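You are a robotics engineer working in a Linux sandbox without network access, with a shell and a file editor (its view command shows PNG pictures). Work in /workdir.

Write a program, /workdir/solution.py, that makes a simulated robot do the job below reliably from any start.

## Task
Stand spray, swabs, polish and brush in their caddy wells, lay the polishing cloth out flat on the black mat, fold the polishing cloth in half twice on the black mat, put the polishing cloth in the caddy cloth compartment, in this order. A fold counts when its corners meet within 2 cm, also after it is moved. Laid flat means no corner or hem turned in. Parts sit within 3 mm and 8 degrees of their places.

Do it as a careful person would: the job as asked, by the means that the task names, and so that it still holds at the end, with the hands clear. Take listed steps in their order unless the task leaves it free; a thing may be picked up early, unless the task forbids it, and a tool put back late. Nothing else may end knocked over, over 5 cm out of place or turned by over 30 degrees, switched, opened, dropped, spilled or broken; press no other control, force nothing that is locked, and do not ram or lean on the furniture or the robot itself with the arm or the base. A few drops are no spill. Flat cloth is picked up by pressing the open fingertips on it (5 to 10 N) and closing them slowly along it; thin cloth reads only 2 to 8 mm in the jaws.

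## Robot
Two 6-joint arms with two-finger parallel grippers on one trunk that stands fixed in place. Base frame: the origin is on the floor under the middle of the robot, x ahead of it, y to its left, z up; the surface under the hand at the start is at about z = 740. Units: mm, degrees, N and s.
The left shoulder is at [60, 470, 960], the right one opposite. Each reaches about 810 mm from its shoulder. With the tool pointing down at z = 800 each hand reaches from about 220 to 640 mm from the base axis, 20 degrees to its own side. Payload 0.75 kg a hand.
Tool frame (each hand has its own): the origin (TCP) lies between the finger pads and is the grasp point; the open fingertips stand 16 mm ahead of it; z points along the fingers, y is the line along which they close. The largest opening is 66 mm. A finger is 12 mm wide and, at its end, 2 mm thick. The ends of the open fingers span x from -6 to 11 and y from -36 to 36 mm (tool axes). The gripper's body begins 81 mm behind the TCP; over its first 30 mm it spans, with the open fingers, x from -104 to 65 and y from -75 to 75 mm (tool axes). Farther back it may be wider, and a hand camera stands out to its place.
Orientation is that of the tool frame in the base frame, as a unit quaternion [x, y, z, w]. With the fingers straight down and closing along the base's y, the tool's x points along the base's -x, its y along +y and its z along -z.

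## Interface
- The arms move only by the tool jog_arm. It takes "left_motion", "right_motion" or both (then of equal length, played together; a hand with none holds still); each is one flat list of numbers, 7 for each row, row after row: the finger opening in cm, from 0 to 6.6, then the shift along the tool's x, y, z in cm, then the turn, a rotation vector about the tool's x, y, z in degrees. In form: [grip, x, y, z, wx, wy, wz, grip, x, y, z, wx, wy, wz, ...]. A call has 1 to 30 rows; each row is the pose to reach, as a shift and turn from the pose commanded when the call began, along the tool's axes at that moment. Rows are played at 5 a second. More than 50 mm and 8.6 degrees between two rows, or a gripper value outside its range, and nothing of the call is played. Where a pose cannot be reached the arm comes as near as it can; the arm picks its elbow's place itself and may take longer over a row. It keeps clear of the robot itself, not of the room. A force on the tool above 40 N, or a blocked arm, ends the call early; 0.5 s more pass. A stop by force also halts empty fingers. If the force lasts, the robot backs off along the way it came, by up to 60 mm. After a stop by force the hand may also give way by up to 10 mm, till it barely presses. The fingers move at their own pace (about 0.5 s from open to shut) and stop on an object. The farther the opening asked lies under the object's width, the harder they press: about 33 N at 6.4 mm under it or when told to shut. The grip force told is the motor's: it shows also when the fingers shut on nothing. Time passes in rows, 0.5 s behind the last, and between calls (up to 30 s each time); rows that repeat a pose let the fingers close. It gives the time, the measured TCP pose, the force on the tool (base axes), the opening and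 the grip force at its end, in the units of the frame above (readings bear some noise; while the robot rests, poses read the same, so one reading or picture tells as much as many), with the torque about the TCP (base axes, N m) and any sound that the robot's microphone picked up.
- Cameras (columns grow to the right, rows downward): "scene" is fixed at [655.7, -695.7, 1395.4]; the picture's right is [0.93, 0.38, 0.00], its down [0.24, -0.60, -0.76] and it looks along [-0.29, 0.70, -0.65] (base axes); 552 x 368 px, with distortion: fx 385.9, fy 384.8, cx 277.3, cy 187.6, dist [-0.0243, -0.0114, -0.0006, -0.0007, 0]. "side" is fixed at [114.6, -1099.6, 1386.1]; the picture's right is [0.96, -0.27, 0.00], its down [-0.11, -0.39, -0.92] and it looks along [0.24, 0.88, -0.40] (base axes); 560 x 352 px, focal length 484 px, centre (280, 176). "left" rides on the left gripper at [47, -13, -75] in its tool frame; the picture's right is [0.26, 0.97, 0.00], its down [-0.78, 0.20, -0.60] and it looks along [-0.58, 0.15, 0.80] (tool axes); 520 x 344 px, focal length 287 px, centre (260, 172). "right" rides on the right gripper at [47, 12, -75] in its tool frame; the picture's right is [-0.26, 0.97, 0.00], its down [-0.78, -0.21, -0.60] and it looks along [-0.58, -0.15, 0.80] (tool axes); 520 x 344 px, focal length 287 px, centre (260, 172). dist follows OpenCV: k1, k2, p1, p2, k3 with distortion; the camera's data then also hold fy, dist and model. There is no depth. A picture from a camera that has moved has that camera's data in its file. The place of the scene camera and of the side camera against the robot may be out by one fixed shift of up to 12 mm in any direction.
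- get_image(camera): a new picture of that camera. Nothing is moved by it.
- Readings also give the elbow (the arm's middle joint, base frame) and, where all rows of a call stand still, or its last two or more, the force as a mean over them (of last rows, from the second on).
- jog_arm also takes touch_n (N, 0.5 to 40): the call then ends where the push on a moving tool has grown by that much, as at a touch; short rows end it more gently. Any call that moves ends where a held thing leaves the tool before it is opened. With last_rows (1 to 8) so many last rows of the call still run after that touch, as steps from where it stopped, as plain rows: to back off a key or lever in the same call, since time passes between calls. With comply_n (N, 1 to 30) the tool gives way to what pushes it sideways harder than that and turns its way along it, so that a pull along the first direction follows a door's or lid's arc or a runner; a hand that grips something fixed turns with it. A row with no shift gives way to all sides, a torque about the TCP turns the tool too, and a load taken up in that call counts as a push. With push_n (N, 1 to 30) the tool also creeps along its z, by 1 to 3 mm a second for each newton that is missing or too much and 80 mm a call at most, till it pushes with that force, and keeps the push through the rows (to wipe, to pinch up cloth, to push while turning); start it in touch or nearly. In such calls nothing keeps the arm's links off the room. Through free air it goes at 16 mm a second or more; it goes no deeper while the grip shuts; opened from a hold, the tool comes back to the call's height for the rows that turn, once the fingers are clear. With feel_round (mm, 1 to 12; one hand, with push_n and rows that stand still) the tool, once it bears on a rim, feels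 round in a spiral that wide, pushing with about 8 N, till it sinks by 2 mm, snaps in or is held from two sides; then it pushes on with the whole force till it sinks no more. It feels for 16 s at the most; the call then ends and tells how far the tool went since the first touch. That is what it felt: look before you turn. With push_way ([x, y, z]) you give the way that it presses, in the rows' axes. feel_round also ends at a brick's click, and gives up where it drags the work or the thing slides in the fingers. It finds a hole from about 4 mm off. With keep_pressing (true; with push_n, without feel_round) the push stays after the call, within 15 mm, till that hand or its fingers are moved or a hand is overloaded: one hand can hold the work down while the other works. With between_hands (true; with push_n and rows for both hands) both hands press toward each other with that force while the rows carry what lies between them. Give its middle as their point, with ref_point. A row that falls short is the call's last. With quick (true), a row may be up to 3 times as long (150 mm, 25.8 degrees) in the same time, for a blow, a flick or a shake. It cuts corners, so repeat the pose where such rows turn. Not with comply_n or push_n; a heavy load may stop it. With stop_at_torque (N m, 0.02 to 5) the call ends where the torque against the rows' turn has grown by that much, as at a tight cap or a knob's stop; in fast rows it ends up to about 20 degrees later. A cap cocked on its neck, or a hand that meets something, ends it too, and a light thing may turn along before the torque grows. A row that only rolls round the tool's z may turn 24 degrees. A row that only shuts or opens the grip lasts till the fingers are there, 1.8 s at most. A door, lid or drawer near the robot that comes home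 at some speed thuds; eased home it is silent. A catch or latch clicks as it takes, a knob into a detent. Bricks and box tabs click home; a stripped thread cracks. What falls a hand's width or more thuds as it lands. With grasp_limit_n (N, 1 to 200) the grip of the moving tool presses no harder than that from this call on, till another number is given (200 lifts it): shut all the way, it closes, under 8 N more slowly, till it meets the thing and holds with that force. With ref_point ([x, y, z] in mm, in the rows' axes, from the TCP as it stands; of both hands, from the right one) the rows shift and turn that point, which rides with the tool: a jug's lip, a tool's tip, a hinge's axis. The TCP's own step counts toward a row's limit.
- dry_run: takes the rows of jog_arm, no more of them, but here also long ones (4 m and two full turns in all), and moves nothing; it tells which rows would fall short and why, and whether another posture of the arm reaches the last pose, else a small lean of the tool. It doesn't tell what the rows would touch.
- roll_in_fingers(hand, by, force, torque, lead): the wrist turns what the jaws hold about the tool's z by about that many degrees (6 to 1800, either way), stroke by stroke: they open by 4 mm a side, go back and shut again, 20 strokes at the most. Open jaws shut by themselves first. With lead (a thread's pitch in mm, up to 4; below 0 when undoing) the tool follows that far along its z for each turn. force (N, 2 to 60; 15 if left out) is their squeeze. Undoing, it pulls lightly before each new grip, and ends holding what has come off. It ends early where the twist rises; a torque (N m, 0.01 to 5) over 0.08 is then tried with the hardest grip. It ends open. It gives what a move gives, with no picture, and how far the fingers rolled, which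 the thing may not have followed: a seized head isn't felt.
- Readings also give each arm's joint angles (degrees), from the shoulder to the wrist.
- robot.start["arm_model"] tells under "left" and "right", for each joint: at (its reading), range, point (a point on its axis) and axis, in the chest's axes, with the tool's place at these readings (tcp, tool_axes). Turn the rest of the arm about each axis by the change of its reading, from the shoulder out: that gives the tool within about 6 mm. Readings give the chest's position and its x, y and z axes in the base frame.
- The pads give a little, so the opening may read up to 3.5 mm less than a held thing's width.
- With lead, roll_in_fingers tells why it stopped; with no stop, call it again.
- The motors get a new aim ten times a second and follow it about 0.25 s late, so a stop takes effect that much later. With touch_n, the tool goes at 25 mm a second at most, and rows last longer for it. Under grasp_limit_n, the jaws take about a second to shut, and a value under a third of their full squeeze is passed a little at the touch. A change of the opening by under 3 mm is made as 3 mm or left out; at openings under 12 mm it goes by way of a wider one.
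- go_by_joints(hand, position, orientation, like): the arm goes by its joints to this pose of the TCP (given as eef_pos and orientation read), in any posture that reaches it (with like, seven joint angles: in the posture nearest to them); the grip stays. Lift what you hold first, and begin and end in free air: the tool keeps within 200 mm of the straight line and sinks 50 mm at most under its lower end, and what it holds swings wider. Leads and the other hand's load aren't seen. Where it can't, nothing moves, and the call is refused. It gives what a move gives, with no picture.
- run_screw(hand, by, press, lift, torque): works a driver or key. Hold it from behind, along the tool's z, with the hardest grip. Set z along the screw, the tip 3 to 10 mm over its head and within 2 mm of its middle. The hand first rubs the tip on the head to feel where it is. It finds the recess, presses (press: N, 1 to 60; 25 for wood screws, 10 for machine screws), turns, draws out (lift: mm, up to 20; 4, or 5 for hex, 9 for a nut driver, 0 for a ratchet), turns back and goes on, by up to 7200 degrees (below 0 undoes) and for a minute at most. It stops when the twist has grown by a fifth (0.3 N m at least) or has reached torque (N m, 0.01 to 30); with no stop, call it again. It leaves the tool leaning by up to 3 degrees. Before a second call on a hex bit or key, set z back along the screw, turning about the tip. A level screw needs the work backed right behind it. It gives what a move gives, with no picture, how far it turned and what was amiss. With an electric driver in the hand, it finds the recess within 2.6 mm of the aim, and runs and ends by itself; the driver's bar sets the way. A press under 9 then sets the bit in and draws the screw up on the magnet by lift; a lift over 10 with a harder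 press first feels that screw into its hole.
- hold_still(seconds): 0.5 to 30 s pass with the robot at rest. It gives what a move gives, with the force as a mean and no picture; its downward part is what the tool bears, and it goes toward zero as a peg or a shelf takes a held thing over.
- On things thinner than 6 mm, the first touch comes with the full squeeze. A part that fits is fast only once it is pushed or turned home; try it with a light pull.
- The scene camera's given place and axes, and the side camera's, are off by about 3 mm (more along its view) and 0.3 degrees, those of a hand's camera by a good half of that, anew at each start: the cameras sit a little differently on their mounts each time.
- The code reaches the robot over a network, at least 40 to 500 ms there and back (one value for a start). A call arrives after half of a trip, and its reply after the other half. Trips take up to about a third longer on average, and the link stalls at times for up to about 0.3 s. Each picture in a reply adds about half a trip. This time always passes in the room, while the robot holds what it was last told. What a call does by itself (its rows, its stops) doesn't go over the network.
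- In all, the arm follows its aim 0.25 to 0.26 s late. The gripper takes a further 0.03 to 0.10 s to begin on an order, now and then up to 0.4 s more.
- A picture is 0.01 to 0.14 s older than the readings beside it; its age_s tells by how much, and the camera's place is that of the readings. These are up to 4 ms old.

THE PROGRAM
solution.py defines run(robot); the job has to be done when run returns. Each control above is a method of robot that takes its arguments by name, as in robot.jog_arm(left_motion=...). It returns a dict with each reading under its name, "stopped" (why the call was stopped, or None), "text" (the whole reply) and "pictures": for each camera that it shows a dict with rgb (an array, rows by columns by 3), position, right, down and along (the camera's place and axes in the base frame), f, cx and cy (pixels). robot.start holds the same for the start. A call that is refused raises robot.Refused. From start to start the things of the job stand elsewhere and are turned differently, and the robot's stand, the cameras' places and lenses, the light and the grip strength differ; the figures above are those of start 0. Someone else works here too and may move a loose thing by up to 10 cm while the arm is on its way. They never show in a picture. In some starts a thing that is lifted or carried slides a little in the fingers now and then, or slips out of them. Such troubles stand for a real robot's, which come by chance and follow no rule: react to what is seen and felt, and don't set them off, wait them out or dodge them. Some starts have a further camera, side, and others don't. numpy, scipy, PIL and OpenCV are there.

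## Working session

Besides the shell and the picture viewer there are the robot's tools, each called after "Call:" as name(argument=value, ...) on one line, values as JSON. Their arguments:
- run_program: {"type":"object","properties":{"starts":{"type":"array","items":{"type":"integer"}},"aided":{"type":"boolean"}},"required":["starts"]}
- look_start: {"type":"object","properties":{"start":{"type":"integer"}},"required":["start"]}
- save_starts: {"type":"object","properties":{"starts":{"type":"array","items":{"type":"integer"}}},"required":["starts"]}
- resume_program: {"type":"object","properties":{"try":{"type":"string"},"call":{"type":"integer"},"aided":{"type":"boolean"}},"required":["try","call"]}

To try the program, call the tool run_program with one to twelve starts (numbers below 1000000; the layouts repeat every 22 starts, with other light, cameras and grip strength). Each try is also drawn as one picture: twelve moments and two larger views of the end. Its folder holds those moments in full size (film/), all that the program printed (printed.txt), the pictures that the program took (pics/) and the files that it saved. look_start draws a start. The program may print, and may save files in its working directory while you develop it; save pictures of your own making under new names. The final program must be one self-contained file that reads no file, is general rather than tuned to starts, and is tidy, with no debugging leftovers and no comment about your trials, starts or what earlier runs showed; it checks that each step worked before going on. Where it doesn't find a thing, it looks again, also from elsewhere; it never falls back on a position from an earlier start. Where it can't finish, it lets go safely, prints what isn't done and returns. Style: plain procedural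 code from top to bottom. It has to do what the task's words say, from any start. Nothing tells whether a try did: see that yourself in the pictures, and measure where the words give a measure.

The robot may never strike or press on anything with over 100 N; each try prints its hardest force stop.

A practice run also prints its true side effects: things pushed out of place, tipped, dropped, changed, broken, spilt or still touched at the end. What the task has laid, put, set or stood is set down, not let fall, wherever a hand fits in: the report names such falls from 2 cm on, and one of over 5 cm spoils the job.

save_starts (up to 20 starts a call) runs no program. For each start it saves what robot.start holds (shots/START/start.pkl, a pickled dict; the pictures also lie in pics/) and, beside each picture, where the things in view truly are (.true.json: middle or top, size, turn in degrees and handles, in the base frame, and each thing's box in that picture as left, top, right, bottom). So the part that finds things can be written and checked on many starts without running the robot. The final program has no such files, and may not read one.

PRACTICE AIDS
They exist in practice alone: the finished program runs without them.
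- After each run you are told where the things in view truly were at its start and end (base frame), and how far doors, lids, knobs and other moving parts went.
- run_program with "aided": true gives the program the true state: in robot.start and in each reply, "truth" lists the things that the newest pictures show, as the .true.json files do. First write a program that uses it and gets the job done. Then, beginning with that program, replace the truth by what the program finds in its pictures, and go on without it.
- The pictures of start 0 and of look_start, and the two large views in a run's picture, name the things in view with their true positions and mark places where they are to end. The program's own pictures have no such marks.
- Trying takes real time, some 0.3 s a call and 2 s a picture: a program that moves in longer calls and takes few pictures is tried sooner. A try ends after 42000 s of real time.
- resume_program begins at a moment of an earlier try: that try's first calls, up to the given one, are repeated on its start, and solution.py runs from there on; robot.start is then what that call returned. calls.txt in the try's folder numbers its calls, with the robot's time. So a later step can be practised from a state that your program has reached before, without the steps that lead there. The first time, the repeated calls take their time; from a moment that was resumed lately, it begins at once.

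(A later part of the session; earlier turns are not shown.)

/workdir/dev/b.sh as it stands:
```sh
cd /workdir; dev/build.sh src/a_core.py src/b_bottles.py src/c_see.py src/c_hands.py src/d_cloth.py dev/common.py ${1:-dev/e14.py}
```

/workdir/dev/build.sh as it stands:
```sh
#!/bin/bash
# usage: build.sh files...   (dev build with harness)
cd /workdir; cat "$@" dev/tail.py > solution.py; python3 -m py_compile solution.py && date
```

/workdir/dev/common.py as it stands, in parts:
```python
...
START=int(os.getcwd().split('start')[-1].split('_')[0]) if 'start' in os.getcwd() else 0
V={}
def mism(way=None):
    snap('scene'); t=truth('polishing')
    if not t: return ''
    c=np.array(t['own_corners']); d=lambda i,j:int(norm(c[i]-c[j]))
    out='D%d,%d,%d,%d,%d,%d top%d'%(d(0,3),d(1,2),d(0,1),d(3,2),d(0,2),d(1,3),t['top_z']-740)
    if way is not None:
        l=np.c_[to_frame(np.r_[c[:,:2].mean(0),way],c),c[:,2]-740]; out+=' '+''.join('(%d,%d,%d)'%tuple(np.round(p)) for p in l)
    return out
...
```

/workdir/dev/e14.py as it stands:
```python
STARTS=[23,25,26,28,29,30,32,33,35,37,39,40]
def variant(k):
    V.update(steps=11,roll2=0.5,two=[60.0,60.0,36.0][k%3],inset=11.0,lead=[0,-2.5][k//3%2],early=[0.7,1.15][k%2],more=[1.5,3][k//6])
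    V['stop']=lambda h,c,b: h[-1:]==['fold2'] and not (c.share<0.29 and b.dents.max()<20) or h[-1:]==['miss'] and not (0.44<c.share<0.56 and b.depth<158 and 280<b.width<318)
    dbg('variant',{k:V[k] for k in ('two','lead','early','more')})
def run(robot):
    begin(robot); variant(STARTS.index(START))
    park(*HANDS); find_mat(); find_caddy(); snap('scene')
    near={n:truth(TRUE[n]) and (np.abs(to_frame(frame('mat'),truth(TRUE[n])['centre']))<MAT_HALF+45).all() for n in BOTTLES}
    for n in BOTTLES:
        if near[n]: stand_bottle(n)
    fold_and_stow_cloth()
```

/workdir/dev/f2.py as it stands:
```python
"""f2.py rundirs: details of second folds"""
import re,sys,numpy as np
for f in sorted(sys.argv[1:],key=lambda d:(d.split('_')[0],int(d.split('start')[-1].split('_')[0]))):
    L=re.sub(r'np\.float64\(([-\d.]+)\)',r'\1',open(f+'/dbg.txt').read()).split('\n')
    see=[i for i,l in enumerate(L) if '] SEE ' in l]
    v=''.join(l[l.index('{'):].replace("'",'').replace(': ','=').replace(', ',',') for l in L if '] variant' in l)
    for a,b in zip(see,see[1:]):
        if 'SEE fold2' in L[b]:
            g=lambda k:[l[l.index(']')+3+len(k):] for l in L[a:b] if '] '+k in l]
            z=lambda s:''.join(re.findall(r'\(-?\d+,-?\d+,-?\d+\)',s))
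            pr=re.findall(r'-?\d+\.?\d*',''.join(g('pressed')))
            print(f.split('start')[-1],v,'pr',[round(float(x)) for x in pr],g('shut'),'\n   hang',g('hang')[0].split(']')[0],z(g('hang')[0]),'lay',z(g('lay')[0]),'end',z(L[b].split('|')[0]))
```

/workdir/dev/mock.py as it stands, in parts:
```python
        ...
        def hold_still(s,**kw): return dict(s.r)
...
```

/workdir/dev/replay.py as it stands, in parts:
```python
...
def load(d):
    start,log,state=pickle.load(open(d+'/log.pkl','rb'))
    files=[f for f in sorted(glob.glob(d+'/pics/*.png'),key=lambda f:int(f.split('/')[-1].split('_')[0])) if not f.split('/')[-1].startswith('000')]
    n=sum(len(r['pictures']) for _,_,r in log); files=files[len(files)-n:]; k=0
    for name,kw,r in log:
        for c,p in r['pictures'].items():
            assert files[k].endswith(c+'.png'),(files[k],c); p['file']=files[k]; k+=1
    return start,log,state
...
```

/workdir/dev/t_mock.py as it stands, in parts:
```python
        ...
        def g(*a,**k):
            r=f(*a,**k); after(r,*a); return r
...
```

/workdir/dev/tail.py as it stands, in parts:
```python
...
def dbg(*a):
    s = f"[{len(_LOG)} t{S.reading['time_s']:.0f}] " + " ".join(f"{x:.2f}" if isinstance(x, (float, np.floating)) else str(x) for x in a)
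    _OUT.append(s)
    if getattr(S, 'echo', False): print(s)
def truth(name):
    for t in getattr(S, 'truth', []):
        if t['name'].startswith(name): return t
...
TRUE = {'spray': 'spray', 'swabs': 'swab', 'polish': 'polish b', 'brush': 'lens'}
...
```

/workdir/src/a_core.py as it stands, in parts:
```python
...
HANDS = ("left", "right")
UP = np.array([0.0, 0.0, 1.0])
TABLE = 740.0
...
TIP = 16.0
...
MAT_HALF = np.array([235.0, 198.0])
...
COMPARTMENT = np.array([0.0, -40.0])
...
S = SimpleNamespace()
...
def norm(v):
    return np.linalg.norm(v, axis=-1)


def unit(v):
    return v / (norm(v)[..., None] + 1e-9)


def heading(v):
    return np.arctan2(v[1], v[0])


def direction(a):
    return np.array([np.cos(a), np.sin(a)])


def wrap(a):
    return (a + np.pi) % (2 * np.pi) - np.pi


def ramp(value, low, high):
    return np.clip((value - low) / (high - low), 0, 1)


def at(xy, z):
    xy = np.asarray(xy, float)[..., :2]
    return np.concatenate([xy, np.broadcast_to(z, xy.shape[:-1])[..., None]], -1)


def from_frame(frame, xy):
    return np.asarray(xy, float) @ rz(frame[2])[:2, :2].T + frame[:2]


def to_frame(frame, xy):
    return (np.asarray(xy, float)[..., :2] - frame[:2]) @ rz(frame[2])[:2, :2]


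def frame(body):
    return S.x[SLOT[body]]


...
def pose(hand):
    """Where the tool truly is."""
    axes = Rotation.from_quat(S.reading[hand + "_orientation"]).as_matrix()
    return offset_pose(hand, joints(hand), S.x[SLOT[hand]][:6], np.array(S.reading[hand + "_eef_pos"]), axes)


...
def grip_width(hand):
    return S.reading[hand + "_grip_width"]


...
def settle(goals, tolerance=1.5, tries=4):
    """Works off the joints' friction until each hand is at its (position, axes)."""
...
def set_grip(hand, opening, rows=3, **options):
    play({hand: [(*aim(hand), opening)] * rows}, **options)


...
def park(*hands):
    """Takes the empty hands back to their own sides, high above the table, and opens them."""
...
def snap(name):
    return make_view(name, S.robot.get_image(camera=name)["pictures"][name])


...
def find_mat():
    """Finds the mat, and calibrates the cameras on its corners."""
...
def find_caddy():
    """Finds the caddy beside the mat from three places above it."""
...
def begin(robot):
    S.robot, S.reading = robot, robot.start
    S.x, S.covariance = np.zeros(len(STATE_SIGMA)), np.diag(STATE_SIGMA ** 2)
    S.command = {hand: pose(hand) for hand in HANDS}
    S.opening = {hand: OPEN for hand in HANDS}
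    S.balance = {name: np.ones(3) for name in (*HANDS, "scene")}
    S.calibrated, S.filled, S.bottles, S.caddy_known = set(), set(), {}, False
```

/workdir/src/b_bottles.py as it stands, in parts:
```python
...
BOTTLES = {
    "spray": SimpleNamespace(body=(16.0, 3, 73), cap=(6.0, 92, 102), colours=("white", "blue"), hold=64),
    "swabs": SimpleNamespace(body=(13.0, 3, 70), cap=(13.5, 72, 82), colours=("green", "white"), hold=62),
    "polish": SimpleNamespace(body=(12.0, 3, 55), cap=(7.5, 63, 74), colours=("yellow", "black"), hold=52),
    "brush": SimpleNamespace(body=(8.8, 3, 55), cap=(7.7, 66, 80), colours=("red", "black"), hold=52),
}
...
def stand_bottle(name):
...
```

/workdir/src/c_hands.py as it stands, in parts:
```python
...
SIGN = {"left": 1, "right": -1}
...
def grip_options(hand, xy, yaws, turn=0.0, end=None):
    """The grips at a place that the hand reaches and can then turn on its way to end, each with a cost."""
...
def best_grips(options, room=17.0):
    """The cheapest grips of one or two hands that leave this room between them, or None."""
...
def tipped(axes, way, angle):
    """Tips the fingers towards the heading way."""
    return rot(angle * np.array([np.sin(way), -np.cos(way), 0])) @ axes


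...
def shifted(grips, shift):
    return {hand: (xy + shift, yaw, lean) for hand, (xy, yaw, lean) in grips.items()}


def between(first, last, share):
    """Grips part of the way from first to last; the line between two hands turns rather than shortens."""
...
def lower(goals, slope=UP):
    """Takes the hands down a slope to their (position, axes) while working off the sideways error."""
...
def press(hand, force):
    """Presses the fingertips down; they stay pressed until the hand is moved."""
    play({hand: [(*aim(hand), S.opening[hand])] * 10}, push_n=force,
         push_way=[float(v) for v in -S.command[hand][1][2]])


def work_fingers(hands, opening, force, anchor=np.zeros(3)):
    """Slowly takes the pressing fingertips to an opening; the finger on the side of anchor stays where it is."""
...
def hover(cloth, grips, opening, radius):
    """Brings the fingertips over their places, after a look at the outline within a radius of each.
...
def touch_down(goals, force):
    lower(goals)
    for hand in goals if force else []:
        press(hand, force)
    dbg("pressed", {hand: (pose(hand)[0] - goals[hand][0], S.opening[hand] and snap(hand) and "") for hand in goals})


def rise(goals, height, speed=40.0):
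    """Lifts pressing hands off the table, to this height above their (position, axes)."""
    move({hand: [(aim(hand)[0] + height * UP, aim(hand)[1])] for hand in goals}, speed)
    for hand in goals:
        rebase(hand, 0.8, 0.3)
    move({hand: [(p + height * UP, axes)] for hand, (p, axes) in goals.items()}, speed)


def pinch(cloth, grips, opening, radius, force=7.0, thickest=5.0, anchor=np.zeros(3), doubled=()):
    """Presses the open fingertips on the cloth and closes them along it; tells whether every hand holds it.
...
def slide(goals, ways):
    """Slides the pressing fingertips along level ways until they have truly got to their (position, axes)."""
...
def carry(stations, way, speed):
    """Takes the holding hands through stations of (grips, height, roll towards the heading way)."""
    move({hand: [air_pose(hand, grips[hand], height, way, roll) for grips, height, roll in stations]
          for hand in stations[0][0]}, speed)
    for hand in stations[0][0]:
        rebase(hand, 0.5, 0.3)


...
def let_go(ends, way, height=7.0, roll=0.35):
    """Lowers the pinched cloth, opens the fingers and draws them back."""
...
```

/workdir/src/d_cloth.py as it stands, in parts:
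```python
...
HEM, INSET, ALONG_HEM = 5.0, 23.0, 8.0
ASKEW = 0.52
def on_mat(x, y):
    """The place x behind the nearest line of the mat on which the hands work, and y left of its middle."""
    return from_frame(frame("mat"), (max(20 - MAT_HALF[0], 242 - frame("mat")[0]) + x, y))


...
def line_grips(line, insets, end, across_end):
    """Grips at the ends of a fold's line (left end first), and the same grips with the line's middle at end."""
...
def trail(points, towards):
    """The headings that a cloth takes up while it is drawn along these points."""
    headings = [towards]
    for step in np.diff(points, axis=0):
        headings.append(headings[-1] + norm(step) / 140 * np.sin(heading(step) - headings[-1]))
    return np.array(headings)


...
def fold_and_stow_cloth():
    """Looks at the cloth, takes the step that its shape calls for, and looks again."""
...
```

```bash
cd /workdir; sed -n '1,260p' src/a_core.py
```

```text
"""Stands four bottles in their caddy wells, then spreads, folds and stows the polishing cloth.

Lengths are in mm and angles in radians unless a name says otherwise. Poses are true poses in the
base frame: the arms' joint offsets are estimated from the edges of the mat and the caddy.
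"""
from itertools import permutations, product
from types import SimpleNamespace

import cv2
import numpy as np
from scipy.ndimage import gaussian_filter1d, map_coordinates, maximum_filter1d
from scipy.spatial.transform import Rotation

HANDS = ("left", "right")
UP = np.array([0.0, 0.0, 1.0])
TABLE = 740.0
OPEN = 66.0
TIP = 16.0
SHOULDER = {"left": np.array([60.0, 470.0, 960.0]), "right": np.array([60.0, -470.0, 960.0])}
UPPER_ARM = np.array([59.55, 0.0, 300.0])
FOREARM = 300.0
WRIST_TO_TCP = 200.0
REACH = 588.0
TRUNK_FRONT, TRUNK_SIDE, TRUNK_TOP = 226.0, 300.0, 1045.0
HAND_CAMERA = {"left": (np.array([47.0, -13.0, -75.0]), np.array([-0.577, 0.154, 0.802])),
               "right": (np.array([47.0, 13.0, -75.0]), np.array([-0.577, -0.154, 0.802]))}

MAT_HALF = np.array([235.0, 198.0])
CADDY_HALF = np.array([102.0, 142.0])
CADDY_TOP = TABLE + 26.0
CADDY_FLOOR = TABLE + 4.0
COMPARTMENT = np.array([0.0, -40.0])
# x, y and radius of each well in the caddy's frame
WELLS = {"spray": (73.5, 99.4, 16.35), "swabs": (23.5, 99.4, 13.45),
         "polish": (-24.3, 99.4, 12.5), "brush": (-69.15, 99.4, 9.5)}

# Layout of the estimated state: per hand six joint offsets and the camera's turn and shift,
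# the scene camera's turn and shift, and x, y and yaw of the mat and of the caddy.
SLOT = {"left": slice(0, 12), "right": slice(12, 24), "scene": slice(24, 30),
        "mat": slice(30, 33), "caddy": slice(33, 36)}
HAND_SIGMA = np.r_[[0.017] * 3, [0.045] * 3, [0.003] * 3, [1.5] * 3]
STATE_SIGMA = np.r_[HAND_SIGMA, HAND_SIGMA, [0.006] * 3, [7.0] * 3, [15.0, 15.0, 0.04] * 2]
JOINT_PLAY = 0.002

S = SimpleNamespace()


class Unfinished(Exception):
    """A step could not be done."""


# ---------------------------------------------------------------- geometry

def rot(vector):
    return Rotation.from_rotvec(vector).as_matrix()


def rotvec(matrix):
    return Rotation.from_matrix(matrix).as_rotvec()


def rz(a):
    return np.array([[np.cos(a), -np.sin(a), 0], [np.sin(a), np.cos(a), 0], [0, 0, 1]])


def ry(a):
    return np.array([[np.cos(a), 0, np.sin(a)], [0, 1, 0], [-np.sin(a), 0, np.cos(a)]])


def norm(v):
    return np.linalg.norm(v, axis=-1)


def unit(v):
    return v / (norm(v)[..., None] + 1e-9)


def heading(v):
    return np.arctan2(v[1], v[0])


def direction(a):
    return np.array([np.cos(a), np.sin(a)])


def wrap(a):
    return (a + np.pi) % (2 * np.pi) - np.pi


def ramp(value, low, high):
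    return np.clip((value - low) / (high - low), 0, 1)


def at(xy, z):
    xy = np.asarray(xy, float)[..., :2]
    return np.concatenate([xy, np.broadcast_to(z, xy.shape[:-1])[..., None]], -1)


def from_frame(frame, xy):
    return np.asarray(xy, float) @ rz(frame[2])[:2, :2].T + frame[:2]


def to_frame(frame, xy):
    return (np.asarray(xy, float)[..., :2] - frame[:2]) @ rz(frame[2])[:2, :2]


def frame(body):
    return S.x[SLOT[body]]


def tool_axes(yaw, lean=0.0):
    """Fingers down, leaning towards the heading yaw and closing level, across that heading."""
    return rz(yaw) @ ry(np.pi - lean)


def leaning(hand, point, yaw, lean):
    """Fingers closing across the heading yaw, then leaning away from the shoulder."""
    outward = heading(point - SHOULDER[hand])
    return rot(lean * np.array([np.sin(outward), -np.cos(outward), 0])) @ tool_axes(yaw)


def forward(hand, q):
    upper = rz(q[0]) @ ry(q[1])
    lower = upper @ ry(q[2])
    axes = lower @ rz(q[3]) @ ry(q[4]) @ rz(q[5])
    return SHOULDER[hand] + upper @ UPPER_ARM + FOREARM * lower[:, 2] + WRIST_TO_TCP * axes[:, 2], axes


def inverse(hand, p, axes):
    wrist = p - WRIST_TO_TCP * axes[:, 2] - SHOULDER[hand]
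    a, b, d = norm(UPPER_ARM), FOREARM, norm(wrist)
    slope = np.arctan2(norm(wrist[:2]), wrist[2])
    upper = slope - np.arccos(np.clip((a * a + d * d - b * b) / (2 * a * d), -1, 1))
    lower = slope + np.arccos(np.clip((b * b + d * d - a * a) / (2 * b * d), -1, 1))
    shoulder = upper - np.arctan2(UPPER_ARM[0], UPPER_ARM[2])
    rest = (rz(heading(wrist)) @ ry(lower)).T @ axes
    roll = wrap(2 * heading(rest[:, 2])) / 2
    rest = rz(-roll) @ rest
    return np.array([heading(wrist), shoulder, lower - shoulder, roll,
                     np.arctan2(rest[0, 2], rest[2, 2]), np.arctan2(rest[1, 0], rest[1, 1])])


def reachable(hand, p, axes):
    """The pose lies well inside the arm's range and away from the stretched wrist."""
    if not 190 < norm(p - WRIST_TO_TCP * axes[:, 2] - SHOULDER[hand]) < REACH:
        return False
    q = np.degrees(inverse(hand, p, axes))
    p, axes = as_read(hand, p, axes)
    x, y, z = p - WRIST_TO_TCP * axes[:, 2]
    at_trunk = x < TRUNK_FRONT and abs(y) < TRUNK_SIDE and z < TRUNK_TOP
    return not at_trunk and q[1] < 66 and 10 < q[4] < 118 and abs(q[3]) < 70 and abs(q[5]) < 160


def offset_pose(hand, q, offsets, p, axes):
    """Carries a pose that rides on the hand along with a change of the joint angles q."""
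    (p0, axes0), (p1, axes1) = forward(hand, q), forward(hand, q + offsets)
    turn = axes1 @ axes0.T
    return p1 + turn @ (p - p0), turn @ axes


# ---------------------------------------------------------------- moving the arms

def joints(hand):
    q = np.radians(S.reading[hand + "_joint angles"])[[0, 1, 3, 4, 5, 6]]
    return q * [-1, 1, 1, -1, 1, -1] if hand == "left" else q


def pose(hand):
    """Where the tool truly is."""
    axes = Rotation.from_quat(S.reading[hand + "_orientation"]).as_matrix()
    return offset_pose(hand, joints(hand), S.x[SLOT[hand]][:6], np.array(S.reading[hand + "_eef_pos"]), axes)


def as_read(hand, p, axes):
    return offset_pose(hand, inverse(hand, p, axes), -S.x[SLOT[hand]][:6], p, axes)


def aim(hand):
    """The true pose that the present command stands for."""
    p, axes = S.command[hand]
    return offset_pose(hand, inverse(hand, p, axes), S.x[SLOT[hand]][:6], p, axes)


def rebase(hand, gain=1.0, turn_gain=0.0):
    """Takes a share of the tool's lag behind its command into the following moves."""
    p, axes = S.command[hand]
    read_axes = Rotation.from_quat(S.reading[hand + "_orientation"]).as_matrix()
    S.command[hand] = (p + gain * (np.array(S.reading[hand + "_eef_pos"]) - p),
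                       rot(turn_gain * rotvec(read_axes @ axes.T)) @ axes)


def grip_width(hand):
    return S.reading[hand + "_grip_width"]


def play(rows, **options):
    """Plays rows of (position, axes, opening) for each hand; returns why it stopped, or None."""
    for first in range(0, max(map(len, rows.values())), 30):
        motions, last = {}, {}
        for hand, poses in rows.items():
            p0, axes0 = S.command[hand]
            motion = []
            for p, axes, opening in poses[first:first + 30]:
                p, axes = as_read(hand, p, axes)
                motion += [opening / 10, *(axes0.T @ (p - p0) / 10), *np.degrees(rotvec(axes0.T @ axes))]
                last[hand] = (p, axes), opening
            motions[hand + "_motion"] = [float(v) for v in motion]
        S.reading = S.robot.jog_arm(**motions, **options)
        for hand in rows:
            S.command[hand], S.opening[hand] = last[hand]
            if S.reading["stopped"]:
                rebase(hand, 1.0, 1.0)
        if S.reading["stopped"]:
            return S.reading["stopped"]
    return None


def move(paths, speed=200.0, openings=None, **options):
    """Moves one or both hands in step along straight lines through lists of (position, axes)."""
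    rows = {hand: [] for hand in paths}
    now = {hand: aim(hand) for hand in paths}
    for goals in zip(*paths.values()):
        goals = dict(zip(paths, goals))
        turns = {hand: rotvec(goals[hand][1] @ now[hand][1].T) for hand in paths}
        count = max(max(norm(goals[hand][0] - now[hand][0]) / (speed / 5), norm(turns[hand]) / 0.125)
                    for hand in paths)
        for hand, (p, axes) in now.items():
            opening = float((openings or {}).get(hand, S.opening[hand]))
            for s in np.linspace(0, 1, int(count) + 2)[1:]:
                rows[hand].append((p + s * (goals[hand][0] - p), rot(s * turns[hand]) @ axes, opening))
        now = goals
    return play(rows, **options)


def go(hand, p, axes=None, speed=200.0, opening=None, **options):
    axes = aim(hand)[1] if axes is None else axes
    openings = None if opening is None else {hand: opening}
    return move({hand: [(np.asarray(p, float), axes)]}, speed, openings, **options)


def settle(goals, tolerance=1.5, tries=4):
    """Works off the joints' friction until each hand is at its (position, axes)."""
    for _ in range(tries):
        if all(norm(pose(hand)[0] - goal[0]) < tolerance for hand, goal in goals.items()):
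            break
        for hand in goals:
            rebase(hand, 0.85, 0.5)
        move({hand: [goal] for hand, goal in goals.items()})


def set_grip(hand, opening, rows=3, **options):
    play({hand: [(*aim(hand), opening)] * rows}, **options)


def travel(hand, p, axes, clear, speed=200.0, opening=None):
    """Goes to a pose by way of the height clear."""
    p0, axes0 = aim(hand)
    path = [(at(p0, clear), axes0)] if p0[2] < clear - 5 else []
    path += [(at(p, clear), axes)] if p[2] < clear - 5 else []
    stopped = move({hand: path + [(p, axes)]}, speed, None if opening is None else {hand: opening})
```

```bash
cd /workdir; python3 dev/f2.py runs/030_start{2,6,7,8,9,10,11,13} runs/031_start{23,25,29,32,33,37} | sed -E 's/pr \[[^]]*\]//' | paste - - | sed -E 's/ +/ /g' | cut -c1-230; cat dev/g2.py; for s in 23 29 33 37; do grep -E '\] (hang|lay)' runs/033_start$s/dbg.txt | sed -E 's/np\.float64\(([-0-9.]+)\)/\1/g' | sed -n 3,4p | cut -c1-140; done
```

```text
2 {two=58.0,anchor=1} ['[3.3, 8.1]'] 	 hang [3.3, 4.4 (-9,-4,27)(17,17,58)(3,11,53)(-12,-24,13) lay (3,-8,1)(-14,17,5)(-15,15,1)(26,-23,2) end (1,-7,1)(-13,15,5)(-13,14,1)(25,-22,2)
6 {two=lift,anchor=0} ['[2.5, 4.4]'] 	 hang [2.5, 4.1 (-17,2,26)(22,2,56)(12,-6,51)(-17,1,22) lay (7,-2,1)(-9,2,10)(-10,-2,7)(12,1,3) end (6,-1,1)(-9,2,10)(-9,-1,8)(12,0,3)
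7 {two=58.0,anchor=1} ['[5.0, 3.6]'] 	 hang [5.0, 3.6 (-13,-4,29)(15,11,61)(13,4,41)(-14,-10,27) lay (0,-6,1)(-11,8,6)(4,6,1)(8,-8,3) end (0,-5,1)(-9,7,6)(4,5,1)(5,-7,3)
8 {two=34.0,anchor=0} ['[2.5, 3.7]'] 	 hang [2.5, 3.5 (-21,-13,18)(24,12,62)(15,11,51)(-18,-9,19) lay (7,-13,2)(-13,15,4)(-10,15,1)(16,-17,11) end (6,-12,2)(-11,15,4)(-9,15,1)(15,-17,10)
9 {two=58.0,anchor=1} ['[5.1, 4.3]'] 	 hang [3.5, 4.3 (-11,0,28)(20,8,59)(4,3,39)(-13,-11,25) lay (2,-4,1)(-15,11,13)(1,3,1)(11,-11,4) end (1,-3,1)(-13,11,13)(1,3,1)(11,-11,4)
10 {two=lift,anchor=0} ['[1.9, 8.0]'] 	 hang [1.9, 3.4 (-10,-6,28)(24,13,64)(5,15,57)(-18,-22,12) lay (5,-12,1)(-15,18,2)(-17,18,1)(27,-24,3) end (2,-12,1)(-12,19,2)(-15,19,1)(24,-26,3)
11 {two=58.0,anchor=1} ['[4.2, 4.5]'] 	 hang [4.0, 4.5 (-9,-7,28)(20,15,57)(3,14,51)(-14,-22,14) lay (4,-9,3)(-13,16,5)(-13,17,4)(22,-24,1) end (5,-10,3)(-14,16,6)(-13,17,4)(22,-23,1)
13 {two=34.0,anchor=0} ['[3.0, 3.5]'] 	 hang [3.0, 3.2 (-13,-7,15)(20,11,46)(5,9,38)(-13,-13,11) lay (2,-6,1)(-10,13,3)(-9,8,2)(17,-14,4) end (1,-6,1)(-9,11,5)(-9,8,3)(16,-13,4)
23 {two=58.0,lead=5} ['[4.1, 3.7]'] 	 hang [4.1, 3.3 (-9,21,43)(14,-4,43)(8,-10,39)(-14,-7,14) lay (-16,15,2)(1,-2,6)(-2,-9,4)(18,-4,1) end (-17,15,2)(3,-4,6)(0,-9,4)(14,-3,1)
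25 {two=58.0,lead=5} ['[3.4, 3.4]'] 	 hang [3.4, 3.4 (-17,9,40)(18,3,43)(13,-14,27)(-15,2,37) lay (-13,10,1)(5,-3,5)(14,-11,1)(-6,5,3) end (-12,10,1)(3,-4,5)(13,-10,1)(-5,4,3)
29 {two=58.0,lead=3} ['[3.2, 3.6]'] 	 hang [3.2, 3.6 (-11,6,37)(18,4,40)(8,-1,35)(-15,-9,23) lay (-14,2,2)(2,5,6)(3,2,1)(9,-10,1) end (-15,5,3)(3,3,6)(3,2,1)(9,-9,1)
32 {two=58.0,lead=5} ['[3.5, 5.9]'] 	 hang [3.5, 3.1 (-6,-6,26)(14,21,57)(7,11,51)(-15,-25,15) lay (5,-11,1)(-13,22,2)(-11,13,1)(19,-23,1) end (5,-11,1)(-14,22,2)(-10,12,1)(20,-23,1)
33 {two=58.0,lead=5} ['[3.6, 4.2]'] 	 hang [3.4, 4.2 (-9,14,42)(14,-8,42)(9,-11,39)(-15,4,26) lay (-11,9,2)(1,-6,9)(2,-7,4)(8,3,1) end (-11,10,2)(2,-7,10)(2,-7,4)(8,4,1)
37 {two=58.0,lead=3} ['[3.7, 3.7]'] 	 hang [3.7, 3.7 (-4,-20,28)(14,9,57)(2,8,42)(-11,3,30) lay (3,-21,1)(-7,11,6)(-4,9,1)(8,1,2) end (4,-20,1)(-8,11,6)(-3,9,1)(8,0,2)
"""g2.py kinds rundirs: lines from the last flat state on"""
import re,sys
kinds=sys.argv[1].split()
for f in sorted(sys.argv[2:],key=lambda d:(d.split('_')[0],int(d.split('start')[-1].split('_')[0]))):
    L=re.sub(r'np\.float64\(([-\d.]+)\)',r'\1',open(f+'/dbg.txt').read()).replace('array','').replace("'",'').split('\n')
    v=''.join(l[l.index('{'):].replace(': ','=').replace(', ',',') for l in L if '] variant' in l)
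    a=next((i for i,l in enumerate(L) if 'SEE fold1' in l),len(L)); out='== '+f.split('start')[-1]+' '+v
    for l in L[a:]:
        if '] ' not in l: continue
        w=re.sub(r' +',' ',l[l.index(']')+2:].strip().split('|')[0]).replace(', ',',')
        if w.startswith('SEE'): out+='\n '+l[1:l.index(' ')]+' '+(w[4:] if 'SEE' in kinds else w.split()[1]+' '+w[w.index(' D')+1:])
        elif w.startswith('REPLY'):
            w='LOST'+re.search(r'\((\w)',w)[1] if 'held thing left' in w else 'OOR' if 'out of reach' in w else w[6:50]
            if not out.endswith(w+';'): out+=' '+w+';'
        elif w.split()[0] in kinds: out+=' '+re.sub(r' D[\d,]+ top\d+','',w)+';'
    print(out)
[281 t389] hang [2.2, 1.9] D4,2,295,295,294,296 top176 (5,147,38)(-4,-148,26)(-6,-147,27)(5,148,34)
[285 t395] lay [2.2, 1.9] D4,4,296,297,294,300 top32 (0,147,2)(3,-150,2)(-1,-148,1)(-2,150,1)
[323 t422] hang [2.2, 1.8] D9,10,295,297,295,297 top175 (4,147,37)(5,-148,25)(-6,-148,26)(-3,149,32)
[327 t428] lay [2.2, 1.8] D3,8,297,296,294,299 top28 (1,148,1)(5,-150,3)(-3,-147,1)(-2,150,1)
[226 t398] hang [2.4, 2.0] D5,7,293,296,293,296 top177 (1,146,40)(3,-147,26)(-4,-147,27)(0,149,35)
[230 t405] lay [2.4, 2.0] D5,4,297,297,294,300 top33 (1,147,2)(2,-150,3)(-1,-147,1)(-2,151,1)
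[279 t368] hang [2.2, 1.9] D7,22,293,297,294,297 top178 (1,146,40)(12,-147,25)(-11,-148,25)(-3,149,35)
[283 t374] lay [1.9, 1.9] D3,10,298,297,298,297 top29 (1,149,2)(5,-149,4)(-5,-149,1)(-2,149,1)
```

```bash
cd /workdir; cat dev/tail.py dev/replay.py; cat shots/0/pics/*scene*.true.json | python3 -c "
import json,sys
d=json.load(sys.stdin)
for t in (d if isinstance(d,list) else d.get('things',d)):
    if 'cloth' in json.dumps(t)[:80]: print(json.dumps(t)[:1500])"
```

```text
# ================= development harness
import pickle as _pickle, traceback as _tb, time as _time
np.set_printoptions(precision=1, suppress=True, linewidth=220)
_LOG = []; _OUT = []
def dbg(*a):
    s = f"[{len(_LOG)} t{S.reading['time_s']:.0f}] " + " ".join(f"{x:.2f}" if isinstance(x, (float, np.floating)) else str(x) for x in a)
    _OUT.append(s)
    if getattr(S, 'echo', False): print(s)
def truth(name):
    for t in getattr(S, 'truth', []):
        if t['name'].startswith(name): return t
def tcloth():
    t = truth('polishing')
    return (np.array(t['own_corners']).astype(int).tolist(), t['lies_open'], t['top_z']) if t else None
TRUE = {'spray': 'spray', 'swabs': 'swab', 'polish': 'polish b', 'brush': 'lens'}
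def checkpoint(name, **extra):
    dbg('CHECKPOINT', name); _pickle.dump(({k: v for k, v in vars(S).items() if k not in ('robot', 'views')}, extra), open(f'cp_{name}.pkl', 'wb'))
def restore(robot, path):
    st, extra = _pickle.load(open('/workdir/runs/' + path, 'rb')); vars(S).update(st); S.robot = robot; return extra
class _Proxy:
    def __init__(self, robot):
        self._r = robot; self.start = robot.start; self.Refused = robot.Refused
        S.truth = robot.start.get('truth', [])
    def __getattr__(self, name):
        def call(**kw):
            r = getattr(self._r, name)(**kw)
            if 'truth' in r: S.truth = r['truth']
            slim = dict(r); slim['pictures'] = {k: {a: b for a, b in p.items() if a != 'rgb'} for k, p in r.get('pictures', {}).items()}
            if name != 'dry_run':
                _LOG.append((name, kw, slim))
                extra = [l for l in r.get('text', '').split('\n') if l and not l.startswith(('left_', 'right_', 'chest', 'time_s', 'taken', 'stops so far', 'stopped in', 'left joints', 'right joints'))]
                if extra or r.get('stopped'): dbg('   REPLY', r.get('stopped'), extra)
            return r
        return call
_run = run
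def run(robot):
    t0 = _time.time()
    try: _run(_Proxy(robot))
    except Exception:
        _OUT.append(_tb.format_exc()); print(_tb.format_exc()[-60:])
    finally:
        _OUT.append(f'real {_time.time() - t0:.0f}')
        _pickle.dump((robot.start, _LOG, {k: v for k, v in vars(S).items() if k not in ('robot', 'views')}), open('log.pkl', 'wb')); open('dbg.txt', 'w').write('\n'.join(_OUT) + '\n')
"""exec-able helpers: load a run's log and replay a program against it"""
import pickle,glob,cv2,numpy as np,sys
class EndOfLog(BaseException): pass
def load(d):
    start,log,state=pickle.load(open(d+'/log.pkl','rb'))
    files=[f for f in sorted(glob.glob(d+'/pics/*.png'),key=lambda f:int(f.split('/')[-1].split('_')[0])) if not f.split('/')[-1].startswith('000')]
    n=sum(len(r['pictures']) for _,_,r in log); files=files[len(files)-n:]; k=0
    for name,kw,r in log:
        for c,p in r['pictures'].items():
            assert files[k].endswith(c+'.png'),(files[k],c); p['file']=files[k]; k+=1
    return start,log,state
def rgb(p):
    if 'rgb' not in p: p=dict(p,rgb=cv2.imread(p['file'])[...,::-1].copy())
    return p
class Replay:
    class Refused(Exception): pass
    def __init__(s,d,stop=None): s.start,s.log,s.state=load(d); s.i=0; s.stop=stop or len(s.log)
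    def __getattr__(s,name):
        def call(**kw):
            if s.i>=s.stop: raise EndOfLog
            n,k,r=s.log[s.i]
            if n!=name or k.get('camera')!=kw.get('camera'): print('diverged at',s.i,n,name); raise EndOfLog
            s.i+=1; return dict(r,pictures={c:rgb(p) for c,p in r['pictures'].items()})
        return call
def views_of(d,G,names=None,final=True,span=(0,10**9)):
    """yields (call number, view, reading, truth) using the run's final calibration"""
    start,log,state=load(d); S=G['S']; G['begin'](G['SimpleNamespace'](start=start))
    S.caddy_known=True
    for k in ('x','covariance','calibrated','balance'):
        if k in state: setattr(S,k,state[k])
    for i,(n,kw,r) in enumerate(log):
        if 'left_eef_pos' in r: S.reading=r
        for c,p in r['pictures'].items():
            if (names is None or c in names) and span[0]<=i+1<=span[1]: yield i+1,G['make_view'](c,rgb(p)),S.reading,{t['name']:t for t in r.get('truth',[])}
{"name": "polishing cloth", "centre": [544.0, -66.0, 756.0], "corners": [[427.0, -58.0, 741.0], [523.0, -189.0, 763.0], [621.0, -171.0, 745.0], [584.0, 60.0, 755.0]], "top_z": 789.0, "own_corners": [[564.0, 45.0, 741.0], [556.0, -48.0, 741.0], [621.0, -171.0, 745.0], [433.0, -35.0, 741.0]], "lies_open": 0.31, "box": [286, 192, 376, 269]}
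{"name": "caddy cloth compartment", "top": [495.0, 229.0, 744.0], "size": [198.0, 198.0], "yaw": -93.0}
```

```bash
cd /workdir
cat > dev/e15.py <<'E'
STARTS=[55+22*k for k in range(12)]
def variant(k):
    V.update(steps=11,more=1.5,kind=['press','press60','air','scoop'][k%4],lift=[[45,30,30,0],[30,15,45,0],[60,45,20,0]][k//4][k%4],hs=[42,34,50][k//4],inner=[30,20][k%2])
    V['stop']=lambda h,c,b: h[-1:]==['fold2'] and not (c.share<0.29 and b.dents.max()<20) or h.count('miss')>2 or h[-1:]==['miss'] and not (0.44<c.share<0.56 and b.depth<158 and 280<b.width<318)
    dbg('variant',{k:V[k] for k in ('kind','lift','hs','inner')})
LAYS={'base':(80,0,((190,150,.7),(145,115,.7),(90,68,.7),(35,25,.5),(0,18,.5))),
 'low':(80,0,((205,160,0),(170,120,.3),(75,25,.6),(50,8,.8),(25,6,.8),(0,6,.8))),
 'lowvert':(80,0,((205,160,0),(170,120,0),(75,25,0),(50,8,0),(25,6,0),(0,6,0))),
 'tipdrag':(80,0,((205,160,0),(190,112,0),(100,105,0),(20,25,.5),(0,12,.5))),
 'steep':(80,0,((110,160,0),(105,130,0),(80,95,0),(10,22,.5),(0,12,.5))),
 'fast':(240,0,((205,160,0),(0,12,.6))),
 'wide':(80,5,((190,150,.7),(145,115,.7),(90,68,.7),(35,25,.5),(0,18,.5))),
 'middrag':(80,0,((215,160,0),(190,120,.4),(130,60,.8),(60,50,.8),(25,15,.8),(0,8,.8))),
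 'back':(80,0,((205,160,0),(145,125,-.4),(35,25,-.4),(20,12,.2),(0,8,.8))),
 'roll':(80,0,((190,150,1.1),(145,115,1.1),(90,68,1.1),(40,25,.95),(15,12,.85),(0,9,.85)))}
def scoop(goal,inward):
    way=at(direction(inward),0); p,axes=goal
    turned=tipped(axes,inward,0.1); goal=(p+TIP*(axes-turned)[:,2]+2*UP,turned)
    touch_down({'right':(goal[0]-7*way,turned)},4.0); slide({'right':goal},{'right':way})
    work_fingers(['right'],0.0,4.0,way)
    return goal[0]+17*way,turned
def fold_second(cloth,box,attempt):
    near_right,far_right,far_left,near_left=box.corners
    kind=V['kind'] if not attempt else 'plain'
    spine=(near_left+near_right)/2; hem=(far_left+far_right)/2-1.0*unit(far_right-far_left)
    way=frame("mat")[2]+np.pi+ASKEW
    end=on_mat(185,np.clip(-30-frame("mat")[1],-60,60))
    out=unit(hem-spine)
    if kind=='scoop':
        across=heading(-out); turn=wrap(way-np.pi/2-across)
        places={'left':spine+HEM*out,'right':hem-30*out}; span=norm(places['left']-places['right'])
        es={h:end+SIGN[h]*span/2*direction(way-np.pi/2) for h in HANDS}
        grips=best_grips({h:grip_options(h,places[h],np.array([0,np.pi])+across+(h=='right')*np.pi/2,turn,es[h]) for h in HANDS},20.0)
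        ends=grips and {h:(es[h],y+turn,l*(h=='left')) for h,(_,y,l) in grips.items()}
    else: grips,ends=line_grips([spine,hem],(HEM,11.0),end,way-np.pi/2)
    dbg('grips',grips and {h:np.degrees(g[1:]) for h,g in grips.items()})
    if not grips: return None
    if kind=='plain':
        if not pinch(cloth,grips,60.0,170,5.0,6.0,doubled=['right']): return 'miss'
    else:
        opens={'press':(36.,37.),'press60':(60.,37.),'air':(60.,45.),'scoop':(36.,34.)}[kind]
        goals=hover(cloth,grips,opens[0],170)
        if not goals: return 'miss'
        set_grip('right',opens[1],2)
        left={'left':goals['left']}
        touch_down(left,6.0)
        if kind=='scoop': goals['right']=scoop((goals['right'][0]+17*at(out,0),goals['right'][1]),heading(-out))
        work_fingers(left,0.0,6.0)
        if kind!='scoop':
            rise({'left':(goals['left'][0]+(V['lift']**2/300+3)*at(out,0),goals['left'][1])},V['lift'])
            dbg('TRY tent',grip_width('left'),snap('right') and '',mism())
            right={'right':goals['right']}
            if kind=='air':
                right={'right':(goals['right'][0]-2*UP,goals['right'][1])}; lower(right); settle(right,1.0); dbg('TRY air',pose('right')[0]-right['right'][0],snap('right') and '')
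                work_fingers(right,0.0,0)
            else:
                touch_down(right,4.0); dbg('TRY pressed',mism()); work_fingers(right,0.0,4.0)
        dbg('shut',[grip_width(h) for h in HANDS],snap('right') and '',mism())
        if not (0.7<grip_width('left')<6 and (0.7 if kind=='scoop' else 2.9)<grip_width('right')<6):
            touch_down(left,4.0); press('right',4.0); work_fingers(HANDS,62.0,5.0); rise(goals,28)
            return 'miss'
        rise(goals,max(V['lift'],28))
    dbg("half",[grip_width(h) for h in HANDS],mism())
    above=shifted(ends,200*direction(way))
    carry([(grips,80,0),(grips,160,0)],way,90)
    carry([(between(grips,above,s),160,0) for s in (.25,.5,.75,1)],way,90)
    for name,(speed,wide,path) in LAYS.items():
        es={h:(xy+SIGN[h]*wide*direction(way-np.pi/2),y,l) for h,(xy,y,l) in ends.items()}
        carry([(shifted(es,150*direction(way)),160,0),(shifted(es,path[0][0]*direction(way)),160,0)],way,120)
        S.reading=S.robot.hold_still(seconds=1)
        if name in('base','wide','roll'): dbg('hang',[grip_width(h) for h in HANDS],mism(way))
        for d,h,r in path: carry([(shifted(es,d*direction(way)),h,r)],way,speed)
        dbg('LAY',name,[(round(float(np.arcsin(pose(h)[1][:2,2]@direction(way))),2),int((pose(h)[0]+TIP*pose(h)[1][:,2])[2]-TABLE)) for h in HANDS],mism(way))
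    dbg('lay',[0],snap('right') and '',mism(way))
    let_go(ends,way,roll=0.85)
    S.held=[g[0] for g in ends.values()]
    return 'fold2'
def stow(cloth,box):
    closed,_,loose,_=box.corners
    towards,final=heading(closed-loose),frame("caddy")[2]+np.pi/4
    inner,force,height=V['inner'],4.0,V['hs']
    opening,inward=inner+10.0,-direction(towards)
    xy=closed+(inner-opening/2)*inward; start=closed+inner*inward
    end=from_frame(frame("caddy"),COMPARTMENT+[78,84]-0.5*inner)
    routes=[]
    for x,y in product(range(-110,-20,10),range(-140,-20,20)):
        via=from_frame(frame("caddy"),(x,y))
        points=np.r_[np.linspace(start,via,9),np.linspace(via,end,9)[1:]]
        headings=trail(points,towards)
        routes.append((300*abs(headings[-1]-final)+norm(via-start)+norm(end-via),points,headings))
    _,points,headings=min(routes,key=lambda r:r[0])
    dbg("route",to_frame(frame("caddy"),points[[0,8,16]]).ravel(),np.degrees(headings[[0,8,16]]-final))
    grips=best_grips({"left":grip_options("left",xy,[towards-np.pi/2],final-towards,end)})
    if grips and pinch(cloth,grips,opening,100,force,9,at(inward,0)):
        _,yaw,lean=grips["left"]
        ends={"left":(end,yaw+final-towards,0.0)}
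        st=[({"left":(point,yaw+now-towards,lean*max(1-k/6,0))},height,0.4*ramp(k,8,13)) for k,(point,now) in enumerate(zip(points,headings))]
        dbg('STOW',0,grip_width('left'),mism(box.yaw))
        for a,b in ((0,4),(4,7),(7,10),(10,13),(13,17)):
            carry(st[a:b],final,60); dbg('STOW',b,grip_width('left'),mism(box.yaw+headings[b-1]-towards))
        let_go(ends,final,16,0.4); dbg('STOW',99,0,mism(box.yaw+headings[-1]-towards))
    return bool(grips)
def run(robot):
    begin(robot); variant(STARTS.index(START))
    park(*HANDS); find_mat(); find_caddy(); snap('scene')
    near={n:truth(TRUE[n]) and (np.abs(to_frame(frame('mat'),truth(TRUE[n])['centre']))<MAT_HALF+45).all() for n in BOTTLES}
    for n in BOTTLES:
        if near[n]: stand_bottle(n)
    fold_and_stow_cloth()
E
cat dev/t_mock.py; python3 - <<'E'
import json,glob
for s in (11,33,1,23):
    d=json.load(open(glob.glob(f'/workdir/shots/{s}/pics/*scene*.true.json')[0]))
    print(s,[(t['name'][:8],t.get('centre',t.get('top'))[:2]) for t in (d if isinstance(d,list) else d.get('things',d)) if 'well' not in t['name']])
E
```

```text
"""offline check of the cloth stage: perfect arms, drawn pictures, scripted cloth"""
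exec(open('dev/mock.py').read())
import cv2,time,traceback
OUT={}
for s,n,lo,edge,*_ in pickle.load(open('view/corners.pkl','rb')): OUT.setdefault(int(s),[]).append(edge)
CAM={'left':([47,-13,-75],[0.26,0.97,0],[-0.78,0.2,-0.6],[-0.58,0.15,0.8]),'right':([47,12,-75],[-0.26,0.97,0],[-0.78,-0.21,-0.6],[-0.58,-0.15,0.8])}
for st in [int(a) for a in sys.argv[1:]] or [0,2,3,9,11,17,20]:
    os.getcwd=lambda:f'start{st}'
    G={}; exec(compile(open('/workdir/solution.py').read(),'sol','exec'),G); m,T=setup(G,st); S=G['S']; print('==',st); t0=time.time()
    W={'poly':OUT.get(st,OUT[0])[0]}
    def fm(): t=T['black mat']; S.x[30:33]=[*t['top'][:2],np.radians(t['yaw']+90)]; S.x[33:36]=[*G['from_frame'](S.x[30:33],(0,345)),S.x[32]]
    def get_image(camera):
        pic=dict(m.start['pictures'][camera])
        if camera in CAM:
            p,a=m.P[camera]; pic.update(position=p+a@CAM[camera][0],**{k:a@v for k,v in zip(('right','down','along'),CAM[camera][1:])})
        v=G['make_view'](camera,pic); im=np.full(pic['rgb'].shape,70,np.uint8); poly=W['poly']
        poly=np.concatenate([np.linspace(a,b,8) for a,b in zip(poly,np.roll(poly,-1,0))])
        cv2.fillPoly(im,[np.int32(G['project'](v,G['at'](poly,742)).clip(-5000,5000)*16)],(110,180,240),shift=4); pic['rgb']=im
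        return {'pictures':{camera:pic}}
    m.get_image=get_image
    def rect(xy,yaw,d,w): return G['from_frame'](np.r_[xy,yaw],[(0,-w/2),(d,-w/2),(d,w/2),(0,w/2)])
    def hook(name,after):
        f=G[name]
        def g(*a,**k):
            r=f(*a,**k); after(r,*a); return r
        G[name]=g
    def laid(r,grips,ends,way,path,*a):
        mid=np.mean([e[0] for e in ends.values()],0); L=path[0][0]
        print('   laid',L,{h:(np.round(g[0]),np.round(np.degrees(g[1:]))) for h,g in grips.items()})
        W['poly']=rect(mid-6*G['direction'](way),way,*(((272,296) if len(G['_OUT'])%2 else (286,296)) if L>300 else (149,149) if len(ends)==1 or np.linalg.norm(ends['left'][0]-ends['right'][0])<200 else (149,297)))
    hook('drag_lay',laid)
    hook('stow',lambda r,*a:(print('   stow',r,[o for o in G['_OUT'] if 'route' in o][-1][8:]),W.update(poly=rect(G['from_frame'](S.x[33:36],(-75,-40)),S.x[35],150,150))))
    hook('pull',lambda r,*a:r and (print('   pull'),W.update(poly=OUT.get(st,OUT[0])[1])))
    hook('draw_flat',lambda r,*a:r and (print('   draw',G['_OUT'][-4][-150:] if 0 else [o for o in G['_OUT'] if 'draw_flat' in o][-1].replace('array','')[10:]),W.update(poly=rect(G['on_mat'](25,15),S.x[32],297,297))))
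    G.update(calibrate=lambda v:v,find_mat=fm,tcloth=lambda:0,truth=lambda n:None,mism=lambda *a:'',local=lambda *a:'',find_caddy=lambda:0,stand_bottle=lambda n:0,checkpoint=lambda *a,**k:0)
    m.r['text']=''
    try: G['_run'](m)
    except Exception as e: print('  EXC',repr(e),[f.lineno for f in traceback.extract_tb(e.__traceback__)])
    print('   t',int(m.r['time_s']),'calls',m.n,'cpu',int(time.time()-t0)); open('view/mock.txt','w').write('\n'.join(G['_OUT']))
if os.environ.get('SHOW'):
    W['poly']=rect(G['on_mat'](25,15),S.x[32],297,297); cl=G['see_cloth'](); print(cl.share,len(cl.unseen),len(cl.views))
    cv2.imwrite('view/a.png',np.hstack([(v.rgb*(0.5+0.5*v.free[...,None]))[::2,::2,::-1] for v in cl.views[:4]]))
11 [('spray bo', [332.0, 174.0]), ('swab tub', [333.0, 430.0]), ('polish b', [333.0, 301.0]), ('lens bru', [298.0, 376.0]), ('polishin', [520.0, -192.0]), ('black ma', [471.0, -85.0]), ('caddy cl', [489.0, 220.0]), ('disc car', [492.0, 260.0])]
33 [('spray bo', [332.0, 174.0]), ('swab tub', [333.0, 430.0]), ('polish b', [333.0, 301.0]), ('lens bru', [298.0, 376.0]), ('polishin', [520.0, -191.0]), ('black ma', [471.0, -85.0]), ('caddy cl', [489.0, 220.0]), ('disc car', [491.0, 260.0])]
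1 [('spray bo', [348.0, 228.0]), ('swab tub', [366.0, 93.0]), ('polish b', [323.0, 313.0]), ('lens bru', [309.0, 402.0]), ('polishin', [595.0, -124.0]), ('black ma', [494.0, -73.0]), ('caddy cl', [515.0, 232.0]), ('disc car', [517.0, 271.0])]
23 [('spray bo', [348.0, 228.0]), ('swab tub', [366.0, 93.0]), ('polish b', [323.0, 313.0]), ('lens bru', [309.0, 403.0]), ('polishin', [595.0, -124.0]), ('black ma', [494.0, -73.0]), ('caddy cl', [515.0, 232.0]), ('disc car', [517.0, 272.0])]
```

```bash
cd /workdir; sh dev/b.sh dev/e15.py; grep -n "grip_width" dev/mock.py | cut -c1-220; for s in 55 99 121; do timeout 250 python3 dev/t_mock.py $s | cut -c1-200 | tail -3;  sed -E 's/np\.float64\(([-0-9.]+)\)/\1/g' view/mock.txt | grep -E 'grips|LAY|TRY|shut' | tail -13 | cut -c1-100; done
```

```text
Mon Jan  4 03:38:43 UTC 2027
23:                    s.r.update({h+'_eef_pos':list(p),h+'_orientation':list(R.from_matrix(a).as_quat()),h+'_joint angles':[qq[0],qq[1],0,*qq[2:]],h+'_grip_width':max(r[0]*10,3.5)})
  call 133 ['hands close 14', 'hands close 18'] [1794, 1654, 1735, 1235, 232, 208]
  call 197 ['trunk left'] [1794, 1654, 1757, 1277, 232, 208]
   t 340 calls 216 cpu 4
[0 t211] TRY tent 3.50  
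[0 t217] TRY pressed 
[0 t220] shut [3.5, 3.5]  
[0 t236] LAY base [(0.44, 21), (0.12, 18)] 
[0 t247] LAY low [(0.71, 9), (0.12, 6)] 
[0 t257] LAY lowvert [(0.0, 9), (0.0, 5)] 
[0 t266] LAY tipdrag [(0.44, 15), (0.12, 11)] 
[0 t274] LAY steep [(0.44, 15), (0.12, 12)] 
[0 t280] LAY fast [(0.54, 15), (0.12, 11)] 
[0 t290] LAY wide [(0.44, 21), (0.12, 18)] 
[0 t300] LAY middrag [(0.71, 11), (0.12, 8)] 
[0 t311] LAY back [(0.71, 11), (0.12, 7)] 
[0 t322] LAY roll [(0.75, 12), (0.12, 9)] 
  call 133 ['hands close 14', 'hands close 18'] [1794, 1654, 1735, 1235, 232, 208]
  call 197 ['trunk left'] [1794, 1654, 1757, 1277, 232, 208]
   t 338 calls 216 cpu 4
[0 t212] TRY tent 3.50  
[0 t216] TRY air [0. 0. 0.] 
[0 t219] shut [3.5, 3.5]  
[0 t235] LAY base [(0.44, 21), (0.12, 18)] 
[0 t245] LAY low [(0.71, 9), (0.12, 6)] 
[0 t255] LAY lowvert [(0.0, 9), (0.0, 6)] 
[0 t265] LAY tipdrag [(0.44, 15), (0.12, 12)] 
[0 t273] LAY steep [(0.44, 15), (0.12, 12)] 
[0 t278] LAY fast [(0.54, 15), (0.12, 11)] 
[0 t288] LAY wide [(0.44, 21), (0.12, 18)] 
[0 t299] LAY middrag [(0.71, 11), (0.12, 8)] 
[0 t309] LAY back [(0.71, 11), (0.12, 7)] 
[0 t320] LAY roll [(0.75, 12), (0.12, 9)] 
  call 129 ['hands close 14'] [1794, 1654, 1731, 1227, 1191, 232, 208]
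  call 197 ['left d440.0 q[-60  20  80 -20   0   0]'] [1794, 1654, 1757, 1277, 232, 208]
   t 336 calls 215 cpu 4
[0 t163] shut [3.5, 3.5]
[0 t194] grips {'left': array([-32.4,  36. ]), 'right': array([57.6,  0. ])}
[0 t218] shut [3.5, 3.5]  
[0 t234] LAY base [(0.38, 23), (0.08, 18)] 
[0 t244] LAY low [(0.53, 11), (0.08, 6)] 
[0 t254] LAY lowvert [(0.0, 11), (0.0, 6)] 
[0 t264] LAY tipdrag [(0.38, 17), (0.08, 12)] 
[0 t272] LAY steep [(0.38, 17), (0.08, 12)] 
[0 t277] LAY fast [(0.47, 17), (0.08, 12)] 
[0 t287] LAY wide [(0.38, 23), (0.08, 18)] 
[0 t298] LAY middrag [(0.53, 13), (0.08, 8)] 
[0 t308] LAY back [(0.53, 13), (0.08, 8)] 
[0 t319] LAY roll [(0.53, 14), (0.08, 9)] 
```

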